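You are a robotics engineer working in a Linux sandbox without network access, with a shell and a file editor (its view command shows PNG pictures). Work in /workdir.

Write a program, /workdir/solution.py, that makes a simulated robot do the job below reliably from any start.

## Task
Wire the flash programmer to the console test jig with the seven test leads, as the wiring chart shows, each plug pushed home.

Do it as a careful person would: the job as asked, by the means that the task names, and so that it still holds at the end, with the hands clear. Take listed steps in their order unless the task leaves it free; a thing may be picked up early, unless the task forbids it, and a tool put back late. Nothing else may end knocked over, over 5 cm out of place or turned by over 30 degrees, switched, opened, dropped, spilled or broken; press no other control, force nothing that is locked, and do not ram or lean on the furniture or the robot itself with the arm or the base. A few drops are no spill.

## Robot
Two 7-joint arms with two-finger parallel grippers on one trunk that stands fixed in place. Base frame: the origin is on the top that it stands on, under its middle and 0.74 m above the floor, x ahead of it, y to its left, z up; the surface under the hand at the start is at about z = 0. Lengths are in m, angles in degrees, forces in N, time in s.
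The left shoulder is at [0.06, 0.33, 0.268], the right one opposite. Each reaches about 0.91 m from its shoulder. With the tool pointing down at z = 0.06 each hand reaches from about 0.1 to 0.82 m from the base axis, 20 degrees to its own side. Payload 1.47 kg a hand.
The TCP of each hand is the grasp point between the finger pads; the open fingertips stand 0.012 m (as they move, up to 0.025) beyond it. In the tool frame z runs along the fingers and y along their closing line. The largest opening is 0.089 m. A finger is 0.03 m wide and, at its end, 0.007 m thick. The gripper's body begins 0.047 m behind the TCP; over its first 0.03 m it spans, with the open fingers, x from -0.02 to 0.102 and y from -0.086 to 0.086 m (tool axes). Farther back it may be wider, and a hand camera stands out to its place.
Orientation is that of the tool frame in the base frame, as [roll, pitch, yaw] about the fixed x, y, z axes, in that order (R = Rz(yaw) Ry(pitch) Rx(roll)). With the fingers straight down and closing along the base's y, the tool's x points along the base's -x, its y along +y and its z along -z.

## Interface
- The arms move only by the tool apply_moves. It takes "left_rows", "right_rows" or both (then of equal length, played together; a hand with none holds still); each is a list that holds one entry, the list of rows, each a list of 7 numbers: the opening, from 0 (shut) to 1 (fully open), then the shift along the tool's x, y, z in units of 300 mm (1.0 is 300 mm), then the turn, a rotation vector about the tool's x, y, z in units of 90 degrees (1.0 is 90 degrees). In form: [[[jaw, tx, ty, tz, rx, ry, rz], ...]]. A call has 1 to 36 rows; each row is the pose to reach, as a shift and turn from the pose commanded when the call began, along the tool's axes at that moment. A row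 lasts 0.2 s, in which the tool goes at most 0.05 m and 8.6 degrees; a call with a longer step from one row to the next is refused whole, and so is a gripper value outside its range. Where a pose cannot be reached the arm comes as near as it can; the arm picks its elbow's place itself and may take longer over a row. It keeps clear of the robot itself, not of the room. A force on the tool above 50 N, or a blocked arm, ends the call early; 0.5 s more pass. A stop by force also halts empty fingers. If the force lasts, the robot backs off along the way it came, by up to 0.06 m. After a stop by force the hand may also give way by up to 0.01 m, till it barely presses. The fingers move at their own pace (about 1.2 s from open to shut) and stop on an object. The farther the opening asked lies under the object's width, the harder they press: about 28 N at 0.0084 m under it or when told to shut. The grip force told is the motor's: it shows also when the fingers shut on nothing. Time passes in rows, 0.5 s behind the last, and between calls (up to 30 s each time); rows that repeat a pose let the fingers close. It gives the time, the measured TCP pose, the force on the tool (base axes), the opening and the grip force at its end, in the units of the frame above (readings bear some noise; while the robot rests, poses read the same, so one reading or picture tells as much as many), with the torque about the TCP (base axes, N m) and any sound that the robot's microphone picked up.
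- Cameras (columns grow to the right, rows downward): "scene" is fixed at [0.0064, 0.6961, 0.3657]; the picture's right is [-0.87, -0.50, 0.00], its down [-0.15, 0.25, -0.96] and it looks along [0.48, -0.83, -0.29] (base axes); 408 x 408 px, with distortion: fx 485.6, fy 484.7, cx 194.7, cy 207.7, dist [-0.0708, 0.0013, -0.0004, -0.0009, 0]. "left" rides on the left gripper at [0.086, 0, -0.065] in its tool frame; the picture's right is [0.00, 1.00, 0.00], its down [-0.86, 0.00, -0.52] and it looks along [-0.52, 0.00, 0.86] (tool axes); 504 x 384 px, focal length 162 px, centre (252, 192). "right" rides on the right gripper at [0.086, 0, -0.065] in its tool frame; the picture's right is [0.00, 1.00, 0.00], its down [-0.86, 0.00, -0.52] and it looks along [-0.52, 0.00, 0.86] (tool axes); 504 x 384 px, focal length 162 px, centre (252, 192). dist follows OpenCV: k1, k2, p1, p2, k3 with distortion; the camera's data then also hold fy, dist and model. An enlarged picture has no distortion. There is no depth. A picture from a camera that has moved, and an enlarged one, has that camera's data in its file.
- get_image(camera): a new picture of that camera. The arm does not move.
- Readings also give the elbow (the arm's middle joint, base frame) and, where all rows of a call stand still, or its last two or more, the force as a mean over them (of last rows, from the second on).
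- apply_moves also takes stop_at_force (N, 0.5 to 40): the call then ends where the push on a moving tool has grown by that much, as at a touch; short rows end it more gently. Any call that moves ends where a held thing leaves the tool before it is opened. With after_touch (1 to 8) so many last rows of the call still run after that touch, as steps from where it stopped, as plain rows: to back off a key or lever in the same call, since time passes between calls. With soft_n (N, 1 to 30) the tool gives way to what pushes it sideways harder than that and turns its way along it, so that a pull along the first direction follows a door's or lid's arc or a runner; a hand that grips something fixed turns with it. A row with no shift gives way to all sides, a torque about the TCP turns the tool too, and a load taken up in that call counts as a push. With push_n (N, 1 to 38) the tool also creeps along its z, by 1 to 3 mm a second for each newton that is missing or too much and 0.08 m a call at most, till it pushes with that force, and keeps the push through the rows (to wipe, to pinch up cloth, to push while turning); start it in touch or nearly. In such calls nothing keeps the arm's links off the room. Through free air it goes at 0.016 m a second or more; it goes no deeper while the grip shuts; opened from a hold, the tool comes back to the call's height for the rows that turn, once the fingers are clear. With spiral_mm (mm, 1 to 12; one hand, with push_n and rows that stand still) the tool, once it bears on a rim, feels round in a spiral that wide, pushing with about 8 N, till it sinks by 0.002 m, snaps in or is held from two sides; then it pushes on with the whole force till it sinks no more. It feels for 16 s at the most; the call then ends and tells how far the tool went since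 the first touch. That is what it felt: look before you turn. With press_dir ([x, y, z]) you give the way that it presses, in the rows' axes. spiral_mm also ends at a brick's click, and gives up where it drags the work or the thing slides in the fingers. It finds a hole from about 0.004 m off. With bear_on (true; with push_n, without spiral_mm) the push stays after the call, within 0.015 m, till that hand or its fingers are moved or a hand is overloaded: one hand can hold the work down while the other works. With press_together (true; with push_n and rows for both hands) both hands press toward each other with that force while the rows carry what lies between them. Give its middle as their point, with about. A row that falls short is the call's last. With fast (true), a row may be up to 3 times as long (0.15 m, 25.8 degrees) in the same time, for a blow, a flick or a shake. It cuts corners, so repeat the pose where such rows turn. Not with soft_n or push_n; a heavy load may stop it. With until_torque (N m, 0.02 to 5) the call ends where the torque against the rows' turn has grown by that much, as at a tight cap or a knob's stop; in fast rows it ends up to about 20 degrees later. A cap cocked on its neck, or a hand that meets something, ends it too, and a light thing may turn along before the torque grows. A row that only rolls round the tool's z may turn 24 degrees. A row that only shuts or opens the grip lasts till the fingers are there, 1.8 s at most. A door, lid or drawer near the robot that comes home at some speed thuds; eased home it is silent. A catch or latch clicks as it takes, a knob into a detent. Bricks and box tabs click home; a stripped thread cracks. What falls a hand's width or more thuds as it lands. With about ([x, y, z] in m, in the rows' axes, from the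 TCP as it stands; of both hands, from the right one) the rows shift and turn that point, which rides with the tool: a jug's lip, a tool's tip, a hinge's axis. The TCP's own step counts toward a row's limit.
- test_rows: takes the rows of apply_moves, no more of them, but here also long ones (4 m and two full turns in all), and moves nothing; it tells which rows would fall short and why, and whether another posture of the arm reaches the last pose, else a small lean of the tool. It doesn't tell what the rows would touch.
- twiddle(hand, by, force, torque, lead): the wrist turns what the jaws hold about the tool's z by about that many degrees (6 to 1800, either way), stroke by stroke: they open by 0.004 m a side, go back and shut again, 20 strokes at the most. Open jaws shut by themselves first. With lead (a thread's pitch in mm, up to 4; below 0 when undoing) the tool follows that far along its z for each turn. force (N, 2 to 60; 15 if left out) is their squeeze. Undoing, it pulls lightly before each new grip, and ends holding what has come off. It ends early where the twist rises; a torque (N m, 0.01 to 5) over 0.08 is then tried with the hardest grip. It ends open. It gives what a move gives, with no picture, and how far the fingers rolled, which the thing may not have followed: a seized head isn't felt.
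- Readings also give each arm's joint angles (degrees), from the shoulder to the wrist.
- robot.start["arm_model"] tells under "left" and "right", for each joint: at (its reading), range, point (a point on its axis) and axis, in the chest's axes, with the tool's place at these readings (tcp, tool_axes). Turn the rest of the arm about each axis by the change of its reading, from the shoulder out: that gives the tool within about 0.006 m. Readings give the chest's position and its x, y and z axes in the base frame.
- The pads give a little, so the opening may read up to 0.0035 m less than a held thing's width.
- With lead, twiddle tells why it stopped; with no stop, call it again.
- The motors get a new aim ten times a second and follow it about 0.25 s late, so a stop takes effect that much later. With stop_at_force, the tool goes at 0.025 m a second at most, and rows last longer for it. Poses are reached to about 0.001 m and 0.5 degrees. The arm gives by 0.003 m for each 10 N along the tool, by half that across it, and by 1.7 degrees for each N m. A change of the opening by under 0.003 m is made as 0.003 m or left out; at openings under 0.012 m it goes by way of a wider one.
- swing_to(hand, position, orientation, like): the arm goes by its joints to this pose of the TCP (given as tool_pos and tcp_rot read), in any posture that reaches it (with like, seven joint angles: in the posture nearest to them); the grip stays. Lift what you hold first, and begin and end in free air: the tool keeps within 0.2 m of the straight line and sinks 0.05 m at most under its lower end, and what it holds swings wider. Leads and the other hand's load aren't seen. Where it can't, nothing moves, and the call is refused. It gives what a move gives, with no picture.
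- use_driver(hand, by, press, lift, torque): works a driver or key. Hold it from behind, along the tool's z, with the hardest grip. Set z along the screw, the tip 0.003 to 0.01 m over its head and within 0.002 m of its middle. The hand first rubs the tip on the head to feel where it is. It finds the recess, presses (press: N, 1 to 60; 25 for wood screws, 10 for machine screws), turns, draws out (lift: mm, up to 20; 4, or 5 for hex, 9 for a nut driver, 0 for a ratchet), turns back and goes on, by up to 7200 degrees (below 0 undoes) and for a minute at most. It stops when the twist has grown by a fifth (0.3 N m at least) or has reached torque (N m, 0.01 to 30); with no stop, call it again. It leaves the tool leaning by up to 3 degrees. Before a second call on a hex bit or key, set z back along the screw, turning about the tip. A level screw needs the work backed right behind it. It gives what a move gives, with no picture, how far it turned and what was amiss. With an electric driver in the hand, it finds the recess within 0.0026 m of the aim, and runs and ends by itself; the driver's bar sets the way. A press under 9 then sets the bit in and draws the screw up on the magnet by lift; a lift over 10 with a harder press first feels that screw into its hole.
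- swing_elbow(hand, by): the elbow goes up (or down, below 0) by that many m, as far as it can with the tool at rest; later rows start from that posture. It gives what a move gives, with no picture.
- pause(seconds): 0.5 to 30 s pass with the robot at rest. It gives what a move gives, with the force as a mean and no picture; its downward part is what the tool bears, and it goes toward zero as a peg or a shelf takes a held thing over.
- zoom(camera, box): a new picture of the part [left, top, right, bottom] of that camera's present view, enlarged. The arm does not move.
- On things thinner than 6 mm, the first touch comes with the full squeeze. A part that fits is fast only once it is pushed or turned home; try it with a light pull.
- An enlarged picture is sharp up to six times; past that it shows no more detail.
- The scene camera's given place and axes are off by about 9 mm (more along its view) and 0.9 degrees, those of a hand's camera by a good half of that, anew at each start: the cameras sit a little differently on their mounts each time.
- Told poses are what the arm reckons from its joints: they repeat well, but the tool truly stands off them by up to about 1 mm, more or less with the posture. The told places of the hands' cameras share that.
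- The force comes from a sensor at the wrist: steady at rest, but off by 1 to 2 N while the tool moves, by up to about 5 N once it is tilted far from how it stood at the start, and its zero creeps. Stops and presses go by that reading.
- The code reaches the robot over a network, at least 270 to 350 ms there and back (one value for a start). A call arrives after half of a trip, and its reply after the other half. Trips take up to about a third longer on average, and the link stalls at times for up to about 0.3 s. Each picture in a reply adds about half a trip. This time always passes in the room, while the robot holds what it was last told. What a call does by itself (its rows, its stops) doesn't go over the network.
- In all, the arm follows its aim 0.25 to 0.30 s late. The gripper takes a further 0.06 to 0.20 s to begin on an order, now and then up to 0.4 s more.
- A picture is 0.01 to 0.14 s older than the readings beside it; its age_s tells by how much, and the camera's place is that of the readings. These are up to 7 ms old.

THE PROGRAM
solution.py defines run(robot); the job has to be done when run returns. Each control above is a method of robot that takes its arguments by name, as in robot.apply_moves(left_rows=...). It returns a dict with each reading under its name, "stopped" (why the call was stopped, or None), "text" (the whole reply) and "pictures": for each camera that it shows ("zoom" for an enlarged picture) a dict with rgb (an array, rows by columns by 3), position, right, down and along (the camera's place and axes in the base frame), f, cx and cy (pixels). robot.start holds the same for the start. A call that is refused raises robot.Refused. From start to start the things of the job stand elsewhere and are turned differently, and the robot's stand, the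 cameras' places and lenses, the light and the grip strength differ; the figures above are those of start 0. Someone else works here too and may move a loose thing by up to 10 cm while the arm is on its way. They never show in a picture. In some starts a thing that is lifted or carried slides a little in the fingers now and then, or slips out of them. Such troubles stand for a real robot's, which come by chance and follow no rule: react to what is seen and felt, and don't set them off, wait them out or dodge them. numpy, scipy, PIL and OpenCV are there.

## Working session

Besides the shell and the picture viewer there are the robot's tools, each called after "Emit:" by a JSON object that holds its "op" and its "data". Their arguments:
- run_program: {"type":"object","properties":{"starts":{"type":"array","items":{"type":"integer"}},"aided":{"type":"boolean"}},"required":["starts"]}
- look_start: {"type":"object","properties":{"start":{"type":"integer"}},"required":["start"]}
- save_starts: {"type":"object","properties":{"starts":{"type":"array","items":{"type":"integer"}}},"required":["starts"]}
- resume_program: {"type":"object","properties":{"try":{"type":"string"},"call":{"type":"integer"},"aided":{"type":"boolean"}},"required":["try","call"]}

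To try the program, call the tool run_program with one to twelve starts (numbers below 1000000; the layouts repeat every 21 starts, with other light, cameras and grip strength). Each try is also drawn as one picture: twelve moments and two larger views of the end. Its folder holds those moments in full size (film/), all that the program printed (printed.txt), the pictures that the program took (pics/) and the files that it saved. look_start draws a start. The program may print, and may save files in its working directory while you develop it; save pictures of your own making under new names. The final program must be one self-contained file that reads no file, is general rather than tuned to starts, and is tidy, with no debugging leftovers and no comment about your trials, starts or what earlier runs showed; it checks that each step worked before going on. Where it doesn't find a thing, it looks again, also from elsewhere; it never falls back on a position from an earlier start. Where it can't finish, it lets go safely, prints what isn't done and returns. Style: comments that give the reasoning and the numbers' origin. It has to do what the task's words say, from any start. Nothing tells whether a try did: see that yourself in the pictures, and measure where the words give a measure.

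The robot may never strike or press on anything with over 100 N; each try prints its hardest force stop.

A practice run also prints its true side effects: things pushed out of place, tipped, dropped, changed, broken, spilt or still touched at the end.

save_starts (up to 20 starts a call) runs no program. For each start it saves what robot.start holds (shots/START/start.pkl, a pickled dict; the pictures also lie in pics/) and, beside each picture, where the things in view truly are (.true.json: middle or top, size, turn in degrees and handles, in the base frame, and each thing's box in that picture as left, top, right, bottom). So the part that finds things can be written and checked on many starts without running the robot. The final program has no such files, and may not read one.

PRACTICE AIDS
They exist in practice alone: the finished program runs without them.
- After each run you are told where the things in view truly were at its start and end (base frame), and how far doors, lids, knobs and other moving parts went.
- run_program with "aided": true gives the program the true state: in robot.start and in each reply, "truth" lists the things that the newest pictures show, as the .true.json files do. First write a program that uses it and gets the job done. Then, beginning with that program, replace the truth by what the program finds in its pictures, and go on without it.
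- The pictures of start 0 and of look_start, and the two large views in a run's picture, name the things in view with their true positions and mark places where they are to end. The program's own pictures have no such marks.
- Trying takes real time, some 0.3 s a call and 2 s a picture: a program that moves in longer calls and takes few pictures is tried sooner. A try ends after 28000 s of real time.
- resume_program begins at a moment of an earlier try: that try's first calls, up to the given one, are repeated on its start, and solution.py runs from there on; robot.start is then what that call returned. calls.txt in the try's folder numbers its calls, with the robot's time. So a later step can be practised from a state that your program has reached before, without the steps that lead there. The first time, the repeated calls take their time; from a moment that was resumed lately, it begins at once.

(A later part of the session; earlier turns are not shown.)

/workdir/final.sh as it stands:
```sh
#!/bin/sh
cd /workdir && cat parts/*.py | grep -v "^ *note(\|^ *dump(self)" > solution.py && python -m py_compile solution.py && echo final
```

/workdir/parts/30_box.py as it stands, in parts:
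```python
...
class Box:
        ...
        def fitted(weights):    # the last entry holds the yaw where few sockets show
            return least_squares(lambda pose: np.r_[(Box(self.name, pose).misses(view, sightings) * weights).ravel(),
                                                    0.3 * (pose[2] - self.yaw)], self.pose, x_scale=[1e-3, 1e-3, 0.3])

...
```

```bash
cd /workdir && sed -n 1000,1509p solution.py
```

```text
        box.pose, mount, scatter = fit_mount(box, arm.mount, shots)
        for yaw, pitch, back, z in ((0, 22, 0.03, 0.105), (0, 0, 0, 0.10), (45, 10, 0, 0.11), (-12, 12, 0.04, 0.14)):
            yaw *= arm.side
            arm.travel(Leg(at_height(box.pose, z) - back * heading(yaw), tool_down(yaw, pitch), rest=1))
            picture = arm.look(FACE_VIEW).picture
            shots.append((picture, box.sight_rings(View(picture, mount))))
            if len(shots[-1][1]) < 4:
                raise Trouble(f"the {box.name}'s sockets are not where they seemed to be")
            box.pose, mount, scatter = fit_mount(box, mount, shots)
        if scatter > 1.2:       # a good fit leaves under 0.6 pixels
            raise Trouble(f"the views of the {box.name} do not agree")
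        box.memorise([View(picture, mount) for picture, _ in shots])
        self.boxes[arm.hand], arm.mount = box, mount

    def look_at_chart(self, arm, offset):
        """The chart leans behind the gap between the boxes."""
        arm.travel(Leg(at_height(self.boxes["left"].pose, 0) + offset, tool_down(0, 28), rest=1))
        self.wiring = read_chart(arm.look(CHART_VIEW), self.boxes)

    def prepare(self):
        def from_several_places(step, arm, places):
            for place in places:
                try:
                    return step(arm, np.array(place))
                except Trouble as trouble:
                    print(f"Looking again: {trouble}")
                    last = trouble
            raise last

        self.park()
        for hand in ("right", "left"):
            arm = self.arms[hand]
            from_several_places(self.calibrate, arm, [(x, arm.side * y, 0.16) for x, y in BOX_LOOKOUTS])
            if hand == "left":
                from_several_places(self.look_at_chart, arm, CHART_LOOKOUTS)
            arm.park()

    def seat(self, colour, hand):
        """The middle and yaw of a plug that is home."""
        box = self.boxes[hand]
        return box.socket(self.wiring[colour][hand]) - BODY_HALF_LENGTH * box.inward, box.yaw

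    def map_bench(self, views):
        self.bench = Bench(views, self.boxes, np.array([0.26, -0.02, 0]), 0.26, 0.48)

    def survey(self):
        """Look over the bench from both parked hands."""
        views = [self.arms[hand].look(SURVEY_VIEW) for hand in HANDS]
        for hand, view in zip(HANDS, views):
            self.boxes[hand].follow(view)
            self.arms[hand].bench_colour = np.median(view.rgb, axis=(0, 1))
        self.map_bench(views)

    def survey_from(self, x, z):
        """Add a look from over the middle of the bench."""
        y = np.mean([box.pose[1] for box in self.boxes.values()])
        arm = self.arms["left" if y > 0 else "right"]
        arm.move(Leg(np.array([x, y, z]), rest=1))
        view = arm.look(SURVEY_VIEW)
        arm.park()
        self.map_bench([*self.bench.views[:2], view])

    # ---- planning

    def room(self, points):
        """Whether sets of points (the last axis but one) keep off the boxes, their plugs and the robot's feet."""
        free = np.ones(points.shape[:-1], bool)
        for box in self.boxes.values():
            free &= (box.distance(points) > 0.002) | (points[..., 2] > BOX_TOP + 0.003)
        for middle, yaw in (self.seat(*plug) for plug in self.home):
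            for back in (0, 0.015, 0.03):
                free &= (apart(points, middle - back * heading(yaw)) > 0.012) | (points[..., 2] > SOCKET_Z + 0.01)
        for foot, radius in ROBOT_FEET:
            free &= apart(points, foot) > radius + 0.01
        return free.all(-1)

    def failed_at(self, points, within=0.012):
        return sum(apart(points, place) < within for place in self.failures)

    def has_room(self, grasp, ahead):
        """Whether the hand can come down this far ahead of a grasp and slide into it."""
        outline = grasp.tcp + 0.0015 * UP + HAND_OUTLINE @ grasp.axes.T
        return self.room(np.r_[outline, outline + ahead * heading(grasp.yaw)])

    def plug_grasp(self, arm, end, bold):
        """The way to take a plug where it lies, or None.  A plug that drawing has not freed is tried as it is."""
        ahead, covered, crowded = self.bench.way_in(end.colour, end.position, end.yaw)
        failures = self.failed_at(end.position)
        bold |= self.draws[end.colour] >= 3 and failures < 2
        if bold or not (covered or crowded or failures):
            for roll in (0, 10, -10):       # leaning the hand away gets it nearer to a box
                grasp = Grasp(end.position, end.yaw, roll, bold)
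                in_reach = any(arm.can_reach(grasp.tcp, end.yaw, turned_over) for turned_over in WRIST_RANGES)
                if in_reach and self.has_room(grasp, ahead):
                    return grasp
        return None

    def places(self, arm, turned_over, colour, cable):
        """A grid of places to which a hand may bring a lead that has this much cable up to its other end."""
        points = self.bench.points[::10, ::10].reshape(-1, 3)
        good = (arm.reach(points, turned_over) > 0.005) & (np.abs(points[:, 1]) < 0.4)
        good &= ~ndimage.maximum_filter(self.bench.bulky[::10, ::10], 9).ravel()
        for hand, box in self.boxes.items():
            good &= (box.distance(points) > 0.075) & (points[:, 0] < box.pose[0])
            good &= SIDE[hand] * (points[:, 1] - box.pose[1]) < 0.21       # the leads' own part of the bench
            if (colour, hand) in self.home:
                good &= apart(points, self.seat(colour, hand)[0]) < cable - 0.03
        return points[good]

    def rate_places(self, arm, clearance, middles, yaws):
        """How well plugs would lie at these poses for a hand to take them; 1 is the best.

        Other leads close behind a plug count too: they lift its cable and tip it onto its pin.
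        """
        def free(back, front, enough):
            return np.minimum(self.bench.at(clearance, patch(middles, yaws, back, front, 0, 0.008)).min(-1) / enough, 1)

        rating = 0.75 * free(-0.024, 0.016, 0.02) + 0.25 * free(-0.064, -0.032, 0.008)
        rating -= 30 * np.maximum(0.025 - arm.best_reach(middles), 0) + 0.4 * self.failed_at(middles, 0.025)
        for box in self.boxes.values():
            rating -= 30 * np.maximum(0.07 - box.distance(middles), 0)
        return rating

    def plan_draw(self, end, taker):
        """Where to pinch a cable and drag it, for its plug to come to lie well for the hand taker.

        Returns (arm, point, the cable's yaw there, target, by how much the cable turns on the way), or None.
        """
        bench, plans = self.bench, []
        clearance = bench.clearance(end.colour, end.path)
        # Dragged across a lead that is fast at both ends, a cable hitches round it.
        fast = [colour for colour in COLOURS if all((colour, hand) in self.home for hand in HANDS)]
        loops = ndimage.maximum_filter(sum((bench.shares[colour] for colour in fast), 0 * clearance), 5)
        thick = thick_parts(clearance)
        for index in range(9, LEAD_LINKS - 30, 3):
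            point, yaw = end.path[index], bearing(end.path[index - 2] - end.path[index + 2])
            arm = max(self.arms.values(), key=lambda arm: min(arm.best_reach(point), 0.01) + 0.001 * (arm is taker))
            turned_over = bool(arm.reach(point, False) <= 0)
            gap = bench.at(clearance, patch(point, yaw, -0.017, 0.017, 0)).min()
            shown = bench.at(bench.shares[end.colour], end.path[index - 2:index + 3]).min()
            hand = at_height(point, FINGERTIP) + HAND_OUTLINE @ tool_down(yaw).T
            targets = self.places(arm, turned_over, end.colour, (LEAD_LINKS - index) * LINK)
            targets = targets[(apart(targets, point) > 0.04) & (apart(targets, point) < 0.2)
                              & (arm.reach((targets + point) / 2, turned_over) > 0)]
            if (arm.best_reach(point) < 0 or gap < 0.005 or shown < 0.2 or not self.room(hand) or not len(targets)
                    or bench.at(thick, patch(point, yaw, -0.02, 0.02, 0.022)).any()):
                continue
            chains = trail(end.path[np.r_[0, 6:index + 1:3]], targets)
            ways = point + np.linspace(0.05, 1, 40)[:, None, None] * (targets - point)
            # Best is a short drag, from a roomy place near the plug, that moves the plug by 3 cm at least.
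            ratings = (self.rate_places(taker, clearance, chains[:, 0], bearing(chains[:, 0] - chains[:, 1]))
                       - 2 * apart(targets, point) + 2 * min(gap / 0.016, 1) - 3 * index * LINK - self.failed_at(point)
                       + np.minimum(apart(chains[:, 0], end.position) / 0.03, 1))
            ratings -= 0.5 * (bench.at(loops, ways).max(0) > 0.6)
            ratings -= np.abs(wrap(bearing(point - targets) - yaw)) > 95       # a pushed cable buckles as it likes
            plug, target = chains[ratings.argmax(), [0, -1]]
            plans.append((ratings.max(), (arm, point, yaw, target, wrap(bearing(plug - target) - yaw))))
        return max(plans, key=lambda plan: plan[0])[1] if plans else None

    def loose_leads(self):
        """For each unfinished lead its (end, hand) pairs.

        Leads near the boxes come first, before others hang over them, and first of all, on its own, an end
        that lies close against a box.  A lead that keeps failing waits a round.
        """
        def cramped(end):
            return end.seen * max(0.04 - min(box.distance(end.position) for box in self.boxes.values()), 0)

        def urgency(pair):
            end = pair[0]
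            return -(self.troubles[end.colour] // PATIENCE), end.position[0] if end.seen else 0.3

        leads = []
        for colour in COLOURS:
            hands = [hand for hand in HANDS if (colour, hand) not in self.home]
            if hands and self.troubles[colour] < 3 * PATIENCE:
                ends = self.bench.loose_ends(colour, [self.seat(colour, hand) for hand in HANDS if hand not in hands])
                pairs = zip(sorted(ends, key=lambda end: -end.position[1]), hands)
                if ends:
                    leads.append(sorted(pairs, key=urgency, reverse=True))
        first = [[(end, hand)] for lead in leads for end, hand in lead
                 if cramped(end) and self.troubles[end.colour] < PATIENCE]
        return (sorted(first, key=lambda lead: cramped(lead[0][0]), reverse=True)
                + sorted(leads, key=lambda lead: urgency(lead[0]), reverse=True))

    def first_step(self, unseen_too, bold=False):
        """The most urgent step that the map allows, as (method, arm, place, ..., colour), or None."""
        for lead in self.loose_leads():
            for end, hand in lead:
                grasp = end.seen and self.plug_grasp(self.arms[hand], end, bold)
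                if grasp:
                    return self.connect, self.arms[hand], end.position, grasp, end.colour
            for end, hand in sorted(lead, key=lambda pair: not pair[0].seen):
                if not (end.seen or unseen_too):
                    return None
                plan = self.plan_draw(end, self.arms[hand])
                if plan:
                    return self.draw, *plan, end.colour
        return None

    def next_step(self):
        """Look, if need be from several places, and choose what to do."""
        if self.ajar:
            (colour, hand), gap = self.ajar.popitem()
            return self.push_again, self.arms[hand], self.seat(colour, hand)[0], gap, colour
        self.survey()
        step = self.first_step(unseen_too=False)
        for x, z in BENCH_LOOKOUTS:
            if step is None:
                self.survey_from(x, z)
                step = self.first_step(unseen_too=True)
        return step or self.first_step(unseen_too=True, bold=True)

    # ---- handling

    def hover(self, arm, point, yaw, opening):
        """A close look at a point of the bench, with the hand ready to come down on it."""
        legs = arm.way_to(at_height(point + 0.008 * heading(yaw), HOVER_Z), yaw)
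        legs[1].opening = opening
        arm.travel(*legs[1:])
        return Bench([arm.look(HOVER_VIEW)], self.boxes, point, 0.08, 0.08)

    def lower(self, arm, position, axes=None):
        """Come straight down, slowly enough to stop at whatever is in the way."""
        arm.move(Leg(at_height(position, arm.position[2] - 0.005), axes), Leg(position + 0.004 * UP, step=0.005),
                 Leg(position, step=0.0015, rest=1), stop_at_force=TOUCH)
        if np.linalg.norm(arm.position - position) > 0.0045:
            raise Trouble(f"the {arm.hand} hand met something on its way down")

    def grip(self, arm, least, most):
        arm.move(Leg(opening=0.0, rest=2), loaded=True)
        if not least < arm.width < most:
            raise Trouble(f"the {arm.hand} fingers shut to {arm.width * 1000:.1f} mm")

    def carry(self, arm, *legs):
        """Move with a lead in the fingers, and stop if it comes taut."""
        arm.move(*legs, stop_at_force=TAUT)
        if arm.stopped:
            raise Trouble(f"the lead in the {arm.hand} hand did not come along")

    def let_go(self, arm):
        """Take the load off, open and rise.

        A loop that lies round the fingers would cling to them and drag the boxes; rising towards these gives it slack.
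        """
        arm.carrying = False
        middle = np.mean([box.socket(SOCKETS // 2) for box in self.boxes.values()], axis=0)
        slack = np.clip(min(box.distance(arm.position) for box in self.boxes.values()) - 0.04, 0, 0.06)
        above = arm.position + 0.02 * UP
        nearer = above + slack * (heading(bearing(middle - above)) + UP / 2)
        arm.move(Leg(arm.position, arm.axes, rest=1), Leg(opening=PLUG_OPENING, rest=1), Leg(above, step=0.01),
                 Leg(nearer, step=0.02), Leg(at_height(nearer, max(nearer[2], 0.14))), loaded=True)

    def draw(self, arm, point, yaw, target, bend, colour):
        """Pinch a cable and drag it, so that its plug comes out into the open."""
        self.draws[colour] += 1
        turned_over = bool(arm.reach(point, False) <= 0)
        least, most = WRIST_RANGES[turned_over]
        # The fingers grip as well either way round, so the wrist can keep to the middle of its range.
        yaw += 180 * (abs(arm.wrist_turn(yaw, point, turned_over) - (least + most) / 2) > 90)
        arm.get_ready((point, yaw))
        close = self.hover(arm, point, yaw, CABLE_OPENING)
        strength, point, yaw = close.fit_cable(colour, point, yaw)
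        if strength < 0.45:
            raise Trouble(f"the {colour} cable is no longer there")
        point = close.views[0].on_level(close.views[0].project(point), CABLE_RADIUS)
        self.lower(arm, at_height(point, FINGERTIP), tool_down(yaw))
        self.grip(arm, 0.001, 0.005)
        turn = np.clip(arm.wrist_turn(yaw + bend, target, turned_over), least + 10, most - 10)
        last_yaw = bearing(target - arm.shoulder) + arm.side * turn
        self.carry(arm, *arm.way_to(at_height(target, DRAG_Z), last_yaw, step=0.008),
                   Leg(at_height(target, DRAG_Z - 0.006)))
        self.let_go(arm)

    def pick(self, arm, grasp, colour):
        """Take a plug from the bench.  Returns how far its axis lies beyond the TCP."""
        close = self.hover(arm, grasp.middle, grasp.yaw, PLUG_OPENING)
        plugs = [plug for plug in close.plugs(colour) if apart(plug[1], grasp.middle) < 0.015 and plug[0] > 0.4]
        if not plugs:
            raise Trouble(f"the {colour} plug is no longer there")
        # The survey, which has traced the cable, is the surer about which end is the pin.
        turn = (plugs[0][2] - grasp.yaw + 90) % 180 - 90
        grasp.middle, grasp.yaw = close.fit_plug(colour, plugs[0][1], grasp.yaw + turn)
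        ahead, covered, _ = close.way_in(colour, grasp.middle, grasp.yaw)
        if covered and not grasp.bold or ahead and not self.has_room(grasp, ahead):
            raise Trouble(f"another lead is in the way at the {colour} plug")
        landing = grasp.tcp + ahead * heading(grasp.yaw)
        self.lower(arm, landing + 0.003 * UP, grasp.axes)
        if ahead:
            arm.move(Leg(landing + 0.001 * UP), Leg(grasp.tcp + 0.001 * UP, step=0.004, rest=1))
        # A bent cable tips its plug.  Held loosely and pressed onto the bench, the plug comes level.
        arm.move(Leg(opening=0.0092, rest=2), Leg(grasp.tcp - 0.0035 * UP, step=0.002, rest=2), loaded=True)
        self.grip(arm, PLUG_WIDTHS[0], PLUG_WIDTHS[2 if grasp.bold or self.troubles[colour] > 1 else 1])
        arm.carrying = True
        depth = (arm.width / 2 - arm.position[2]) / grasp.axes[2, 2]
        arm.move(Leg(arm.position + 0.006 * UP, step=0.005, rest=1), loaded=True)
        return depth

    def put_down(self, arm, colour, near):
        """Carry the held plug to a bare spot, drawing its cable out straight behind it."""
        clearance = self.bench.clearance(colour, np.array([arm.position, arm.position + 0.04 * arm.axes[:, 0]]))
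        places = self.places(arm, arm.turned_over, colour, CABLE_LENGTH)
        if not len(places):
            raise Trouble("there is no bare spot within reach")
        yaws = arm.side * np.arange(45.0, 136, 15)[:, None]
        ratings = (self.rate_places(arm, clearance, places, yaws) + arm.can_reach(places, yaws, arm.turned_over)
                   - 2 * apart(places, near) + arm.side * places[:, 1] - np.abs(yaws - arm.side * 80) / 400)
        ratings += arm.can_reach(places, yaws, False) / 2       # a plain wrist leaves the other arm more room
        turn, place = np.unravel_index(ratings.argmax(), ratings.shape)
        spot = Grasp(places[place], yaws[turn, 0])
        self.carry(arm, *arm.way_to(at_height(spot.tcp - 0.02 * heading(spot.yaw), CARRY_Z), spot.yaw, step=0.012),
                   Leg(spot.tcp + 0.015 * UP, step=0.012))

    def connect(self, arm, middle, grasp, colour):
        """Take a plug and push it home."""
        box, index = self.boxes[arm.hand], self.wiring[colour][arm.hand]
        self.draws[colour] = 0
        arm.get_ready((grasp.tcp, grasp.yaw), (grip_point(box, index, 0, 0), box.yaw))
        depth = self.pick(arm, grasp, colour)
        view = self.approach(arm, box, index)
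        held = lattice(arm.position + (depth - 0.003) * arm.axes[:, 2], arm.axes[:, 1], arm.axes[:, 0],
                       span(0.002, 0.0005), span(0.013, 0.0005))
        if not looks_like(colour, view.sample(held), arm.bench_colour):
            raise Trouble(f"the plug in the {arm.hand} hand does not look {colour}")
        self.enter(arm, box, index, depth)
        self.push_in(arm, colour, grip_point(box, index, depth, 0))

    def push_again(self, arm, middle, gap, colour):
        """Take a plug that stands out of its socket, and push it home."""
        box, index = self.boxes[arm.hand], self.wiring[colour][arm.hand]
        arm.get_ready((middle, box.yaw))
        arm.move(Leg(opening=PLUG_OPENING))
        self.approach(arm, box, index)
        pin_in = PIN_TIP - BODY_HALF_LENGTH - gap
        self.lower(arm, grip_point(box, index, GRIP_DEPTH, pin_in - 0.001), tool_down(box.yaw))
        self.grip(arm, PLUG_WIDTHS[0], PLUG_WIDTHS[2])
        arm.carrying = gap > SNAP_GAP
        self.push_in(arm, colour, grip_point(box, index, GRIP_DEPTH, -0.001))

    def approach(self, arm, box, index):
        """Go over the place in front of a socket and find the box anew from there."""
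        self.carry(arm, *arm.way_to(at_height(grip_point(box, index, 0, -0.012), CARRY_Z), box.yaw, step=0.012))
        view = arm.look(SOCKET_VIEW)
        box.refine(view, index)
        return view

    def enter(self, arm, box, index, depth):
        """Feel the held plug's pin into its socket, up to where the spring contact begins, some 6 mm in."""
        def tcp(pin_in, aside, rise):
            return grip_point(box, index, depth + rise / 1000, pin_in) + aside / 1000 * box.rightward

        self.lower(arm, tcp(-0.007, 0, 1), tool_down(box.yaw))
        # The socket's chamfer takes the pin from 1.5 mm off.  These places, in mm aside and up, are tried in turn.
        misses = []
        for place in ((0, 1), (0, -2), (0, 4), (2.3, 1), (-2.3, 1), (0, -5), (2.3, -2), (-2.3, -2), (0, 7)):
            arm.move(Leg(tcp(-0.004, *place), step=0.005), Leg(tcp(0.0085, *place), step=0.002, rest=2),
                     stop_at_force=TOUCH)
            pin_in = (arm.position - tcp(0, 0, 0)) @ box.inward
            if arm.width < PLUG_WIDTHS[0]:
                raise Trouble(f"the plug has slipped from the {arm.hand} fingers")
            if pin_in > 0.004 or misses and pin_in > np.median(misses) + 0.003:
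                return
            misses.append(pin_in)
            arm.move(Leg(tcp(-0.005, *place), step=0.005), loaded=True)
        arm.move(Leg(tcp(-0.012, 0, 1), step=0.005), loaded=True)
        raise Trouble(f"the pin did not find its socket in the {box.name}")

    def push_in(self, arm, colour, mouth):
        """Push a plug home while the other hand holds the box.  mouth is the TCP with the pin's tip at the socket."""
        box, index, holder = self.boxes[arm.hand], self.wiring[colour][arm.hand], self.arms[OTHER[arm.hand]]
        try:
            self.hold(holder, box, index)
            self.push(arm, box, index, mouth)
            self.home.add((colour, arm.hand))
            arm.carrying = False
            arm.move(Leg(opening=PLUG_OPENING), loaded=True)
        finally:
            if arm.carrying:
                arm.move(Leg(arm.position - 0.022 * box.inward, tool_down(box.yaw), step=0.004), loaded=True)
            self.release(holder, box)
        self.let_go(arm)

    def hold(self, arm, box, index):
        """Press a box onto the bench with the shut fingers; on its own it slides sooner than a plug goes in.

        The hand leans far to its own side, with its camera uppermost, which leaves 2 cm both to the plugging
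        hand and to the chart.  It keeps to the box's inner third, since the jig carries a circuit board beyond it.
        """
        inboard = -arm.side * box.rightward
        beside = (box.socket(index) - box.socket(SOCKETS // 2)) @ inboard + 0.085
        axes = tool_down(box.yaw + arm.side * 71, -52)
        touch = (at_height(box.pose, BOX_TOP) + np.clip(beside, 0.05, 0.1) * inboard
                 + np.interp(beside, [0.085, 0.13], [0.032, 0.06]) * box.inward)
        spot = touch - axes @ [-0.016, 0, FINGERTIP] + 0.004 * UP
        arm.travel(Leg(spot + 0.085 * inboard + 0.04 * UP, axes, 0.0), Leg(spot + 0.01 * UP, step=0.025),
                   Leg(spot, step=0.006, rest=1))
        # Under load the arm gives outwards, so pressing a little towards its shoulder makes the push upright.
        way = 0.4 * heading(bearing(arm.shoulder - spot)) - UP
        arm.move(Leg(rest=10), push_n=33, press_dir=(way / np.linalg.norm(way) @ arm.axes).tolist(), bear_on=True)
        if arm.stopped or arm.force[2] < 12 or arm.position[2] < spot[2] - 0.015:
            raise Trouble(f"the {arm.hand} hand could not hold the {box.name}")

    def release(self, arm, box):
        """Take the holding hand back by the way it came."""
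        above = arm.position + 0.02 * UP
        arm.move(Leg(above, step=0.01), Leg(above - 0.085 * arm.side * box.rightward + 0.025 * UP, step=0.03),
                 Leg(*arm.pose_at(PARKED), rest=1))

    def push(self, arm, box, index, mouth):
        """Push till the plug snaps in, at about 14 N.

        The arm acts as a spring of 1.7 N per mm, so aiming beyond the seat sets the force.  The aim's height is
        trimmed, at 3 N per mm, to bear lightly down: lifting would let the box slide.  A plug that sits askew in
        the fingers jams; it is rocked about the socket, first the way that its pin's height suggests.
        """
        start = arm.position + (0.0105 - (arm.position - mouth) @ box.inward) * box.inward
        pitches = (9, 18, -8) if start[2] > mouth[2] - 0.0005 else (-6, -12, 9)
        heard = len(self.sounds)
        rise = 0.0 if arm.turned_over else 0.0028       # with the wrist plain, the hand sinks as the arm gives
        stages = [(0, 0.010), (0, 0.014), *((pitch, 0.012) for pitch in pitches)] if arm.carrying else [(0, 0.012)]
        for pitch, beyond in stages:
            axes = tool_down(box.yaw, pitch)
            aim = box.socket(index) + axes @ tool_down(box.yaw).T @ (start - box.socket(index))
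            arm.move(Leg(aim + beyond * box.inward + rise * UP, axes, step=0.002, rest=2), loaded=True)
            rise += np.clip((arm.force[2] - 1) / 3000, -0.003, 0.003)
            if "snap" in self.sounds[heard:] or arm.stopped:
                break
        arm.move(Leg(arm.position - 0.001 * box.inward, step=0.004, rest=2), loaded=True)
        if arm.carrying and self.sounds[heard:][-1:] != ["snap"]:
            raise Trouble(f"the plug did not snap into the {box.name}")

    def recover(self, arm, colour, origin):
        """Free the hand after a failed step.  A plug is laid down towards its origin, where its lead is slack."""
        if arm.carrying and arm.width > 0.002:
            try:
                self.put_down(arm, colour, (origin + arm.position) / 2)
            except (Trouble, self.robot.Refused) as trouble:
                print(f"Laying the {colour} plug down where it is: {trouble}")
            arm.move(Leg(at_height(arm.position, GRIP_DEPTH + PLUG_HALF_WIDTH + 0.002), step=0.005), stop_at_force=5)
        self.let_go(arm)

    def inspect(self, arm):
        """Check the plugs of this hand's box: aslant for empty sockets, from above for plugs that stand out."""
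        box = self.boxes[arm.hand]
        box.follow(arm.look(SURVEY_VIEW))
        arm.travel(Leg(at_height(box.pose, 0.135) + 0.07 * box.inward, tool_down(0), 0.0, rest=1))
        top = arm.look(TOP_VIEW)
        box.follow(top)
        arm.travel(Leg(at_height(box.pose, 0.11), rest=1))
        front = arm.look(FACE_VIEW)
        arm.park()
        box.refine(front)
        empty = [index for index, _, _ in box.sight_rings(front, 0.004)]
        for colour in COLOURS:
            plug, index = (colour, arm.hand), self.wiring[colour][arm.hand]
            fit, gap = box.standing_out(top, index)
            shown = fit > 0.22      # a plug scores 0.3 and more, an empty place 0.1
            if plug not in self.home and not self.firmed[plug]:
                continue
            snapped = shown and index not in empty and gap < SNAP_GAP
            (self.home.add if snapped else self.home.discard)(plug)
            if snapped and (gap < 0.001 or self.firmed[plug]):
                continue
            print(f"The {colour} plug does not look quite home in the {box.name}.")
            # Where the two pictures disagree, the fingers will tell.
            if (shown or index not in empty) and self.firmed[plug] < 3:
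                self.ajar[plug] = gap * shown
                self.firmed[plug] += 1

    def missing(self):
        return [(colour, hand) for colour in COLOURS for hand in HANDS if (colour, hand) not in self.home]

    def advance(self):
        """Do one step, from parked hands; False once there is nothing more that can be done."""
        if not self.ajar and all(self.firmed[plug] for plug in self.missing()) or "pop" in self.sounds:
            for arm in self.arms.values():
                self.inspect(arm)
            self.sounds.clear()
        step = (self.ajar or self.missing()) and self.next_step()
        if step:
            method, arm, place, *details, colour = step
            try:
                method(arm, place, *details, colour)
            except (Trouble, self.robot.Refused) as trouble:
                print(f"Trying again: {trouble}")
                self.failures.append(place)
                self.troubles[colour] += 1
                self.recover(arm, colour, place)
        return bool(step)

    def work(self):
        self.prepare()
        for _ in range(MOST_STEPS):
            try:
                self.park()
                if not self.advance():
                    return
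            except (Trouble, self.robot.Refused) as trouble:
                print(f"Beginning anew: {trouble}")


def run(robot):
    job = Job(robot)
    for part in (job.work, job.park):
        try:
            part()
        except (Trouble, robot.Refused) as trouble:
            print(f"Stopped: {trouble}")
    missing = ", ".join(f"{colour} in the {BOX_NAMES[hand]}" for colour, hand in job.missing())
    print(f"Not done: {missing}" if missing else "All fourteen plugs are home.")
```

```bash
cd /workdir && grep -n -B3 -A3 "self.pose = pose$" parts/30_box.py | tail -30; for f in parts/*.py; do echo "== $f"; head -c 120 $f | cat -A | head -4; tail -c 60 $f | cat -A; done
```

```text
113-            far_score, far_pose = max((search(turn, 0.13) for turn in span(36, 1.5)), key=lambda entry: entry[0])
114-            note('MOVED?', self.name, far_score, far_pose - self.pose)
115-            pose = far_pose if far_score > max(0.55, score + 0.1) else self.pose
116:        self.pose = pose
117-
118-    def standing_out(self, view, index):
119-        """From straight above: how well a plug's outline fits in front of a socket, and how far it is from home.
--
146-        poses = [self.pose + count * SOCKET_PITCH * self.rightward for count in (0, -1, 1, -2, 2, -3, 3)]
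147-        options = []
148-        for pose in poses:
149:            self.pose = pose
150-            options.append((pose, self.sight_marks(view)))
151-        self.pose, sightings = max(options, key=lambda option: len(option[1]))
152-
--
159-            if errors.max() < 2:
160-                pose = fitted(1 if near is None else [[1 / np.hypot(1, index - near)] for index, _, _ in sightings]).x
161-                note('refine', self.name, pose - self.pose, len(errors), errors.max())
162:                self.pose = pose
163-                return
164-            del sightings[errors.argmax()]
165-        raise Trouble(f"the {self.name} is not where it was")
== parts/10_head.py
"""Wire the flash programmer to the console test jig with the seven test leads.$
$
The robot finds the two rows of sockets, 1) - (size - 1) / 2)$
    return score, np.array(offset)$
$
$
== parts/20_arm.py
# ---------------------------------------------------------------- arms$
$
# The units and limits of apply_moves; a row ke        self.swing(HALF_TURNED)$
        self.swing(PARKED)$
$
== parts/30_box.py
# ---------------------------------------------------------------- boxes$
$
# Brightness of a socket against the distance x[:3], fit.x[3:], np.percentile(np.abs(fit.fun[:-6]), 85)$
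$
$
== parts/40_chart.py
$
# ---------------------------------------------------------------- chart$
$
def nearest_hue(hue):$
e Trouble("the chart could not be read")$
    return wiring$
$
== parts/50_bench.py
$
# ---------------------------------------------------------------- leads$
$
# The spread between a lead's brightest and d  return ndimage.distance_transform_edt(~taken) * MAP_STEP$
$
== parts/60_job.py
$
# ---------------------------------------------------------------- the job$
$
BOX_NAMES = {"left": "programmer", "right": {missing}" if missing else "All fourteen plugs are home.")$
```

```bash
cd /workdir && python - <<'E'
import glob
p='parts/30_box.py'; s=open(p).read()
old=s[s.index("                pose = fitted(1 if near"):s.index("                return\n            del sightings")]
new="""                weights = 1 if near is None else [[1 / np.hypot(1, index - near)] for index, _, _ in sightings]
                self.pose = fitted(weights).x
"""
s=s.replace(old,new); open(p,'w').write(s)
fs=sorted(glob.glob('parts/*.py'))
for f in fs:
    t=open(f).read().strip('\n')
    open(f,'w').write(t+('\n' if f==fs[-1] else '\n\n\n'))
E
./final.sh && python -m pyflakes solution.py; python -m pycodestyle --max-line-length=120 solution.py 2>&1 | head; awk 'length>120' solution.py; grep -n "note(\|dump(\|open(\|imwrite\|truth" solution.py; cp solution.py /tmp/final_a.py
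```

```text
final
python3.13: No module named pycodestyle
python3.13: No module named pyflakes
```

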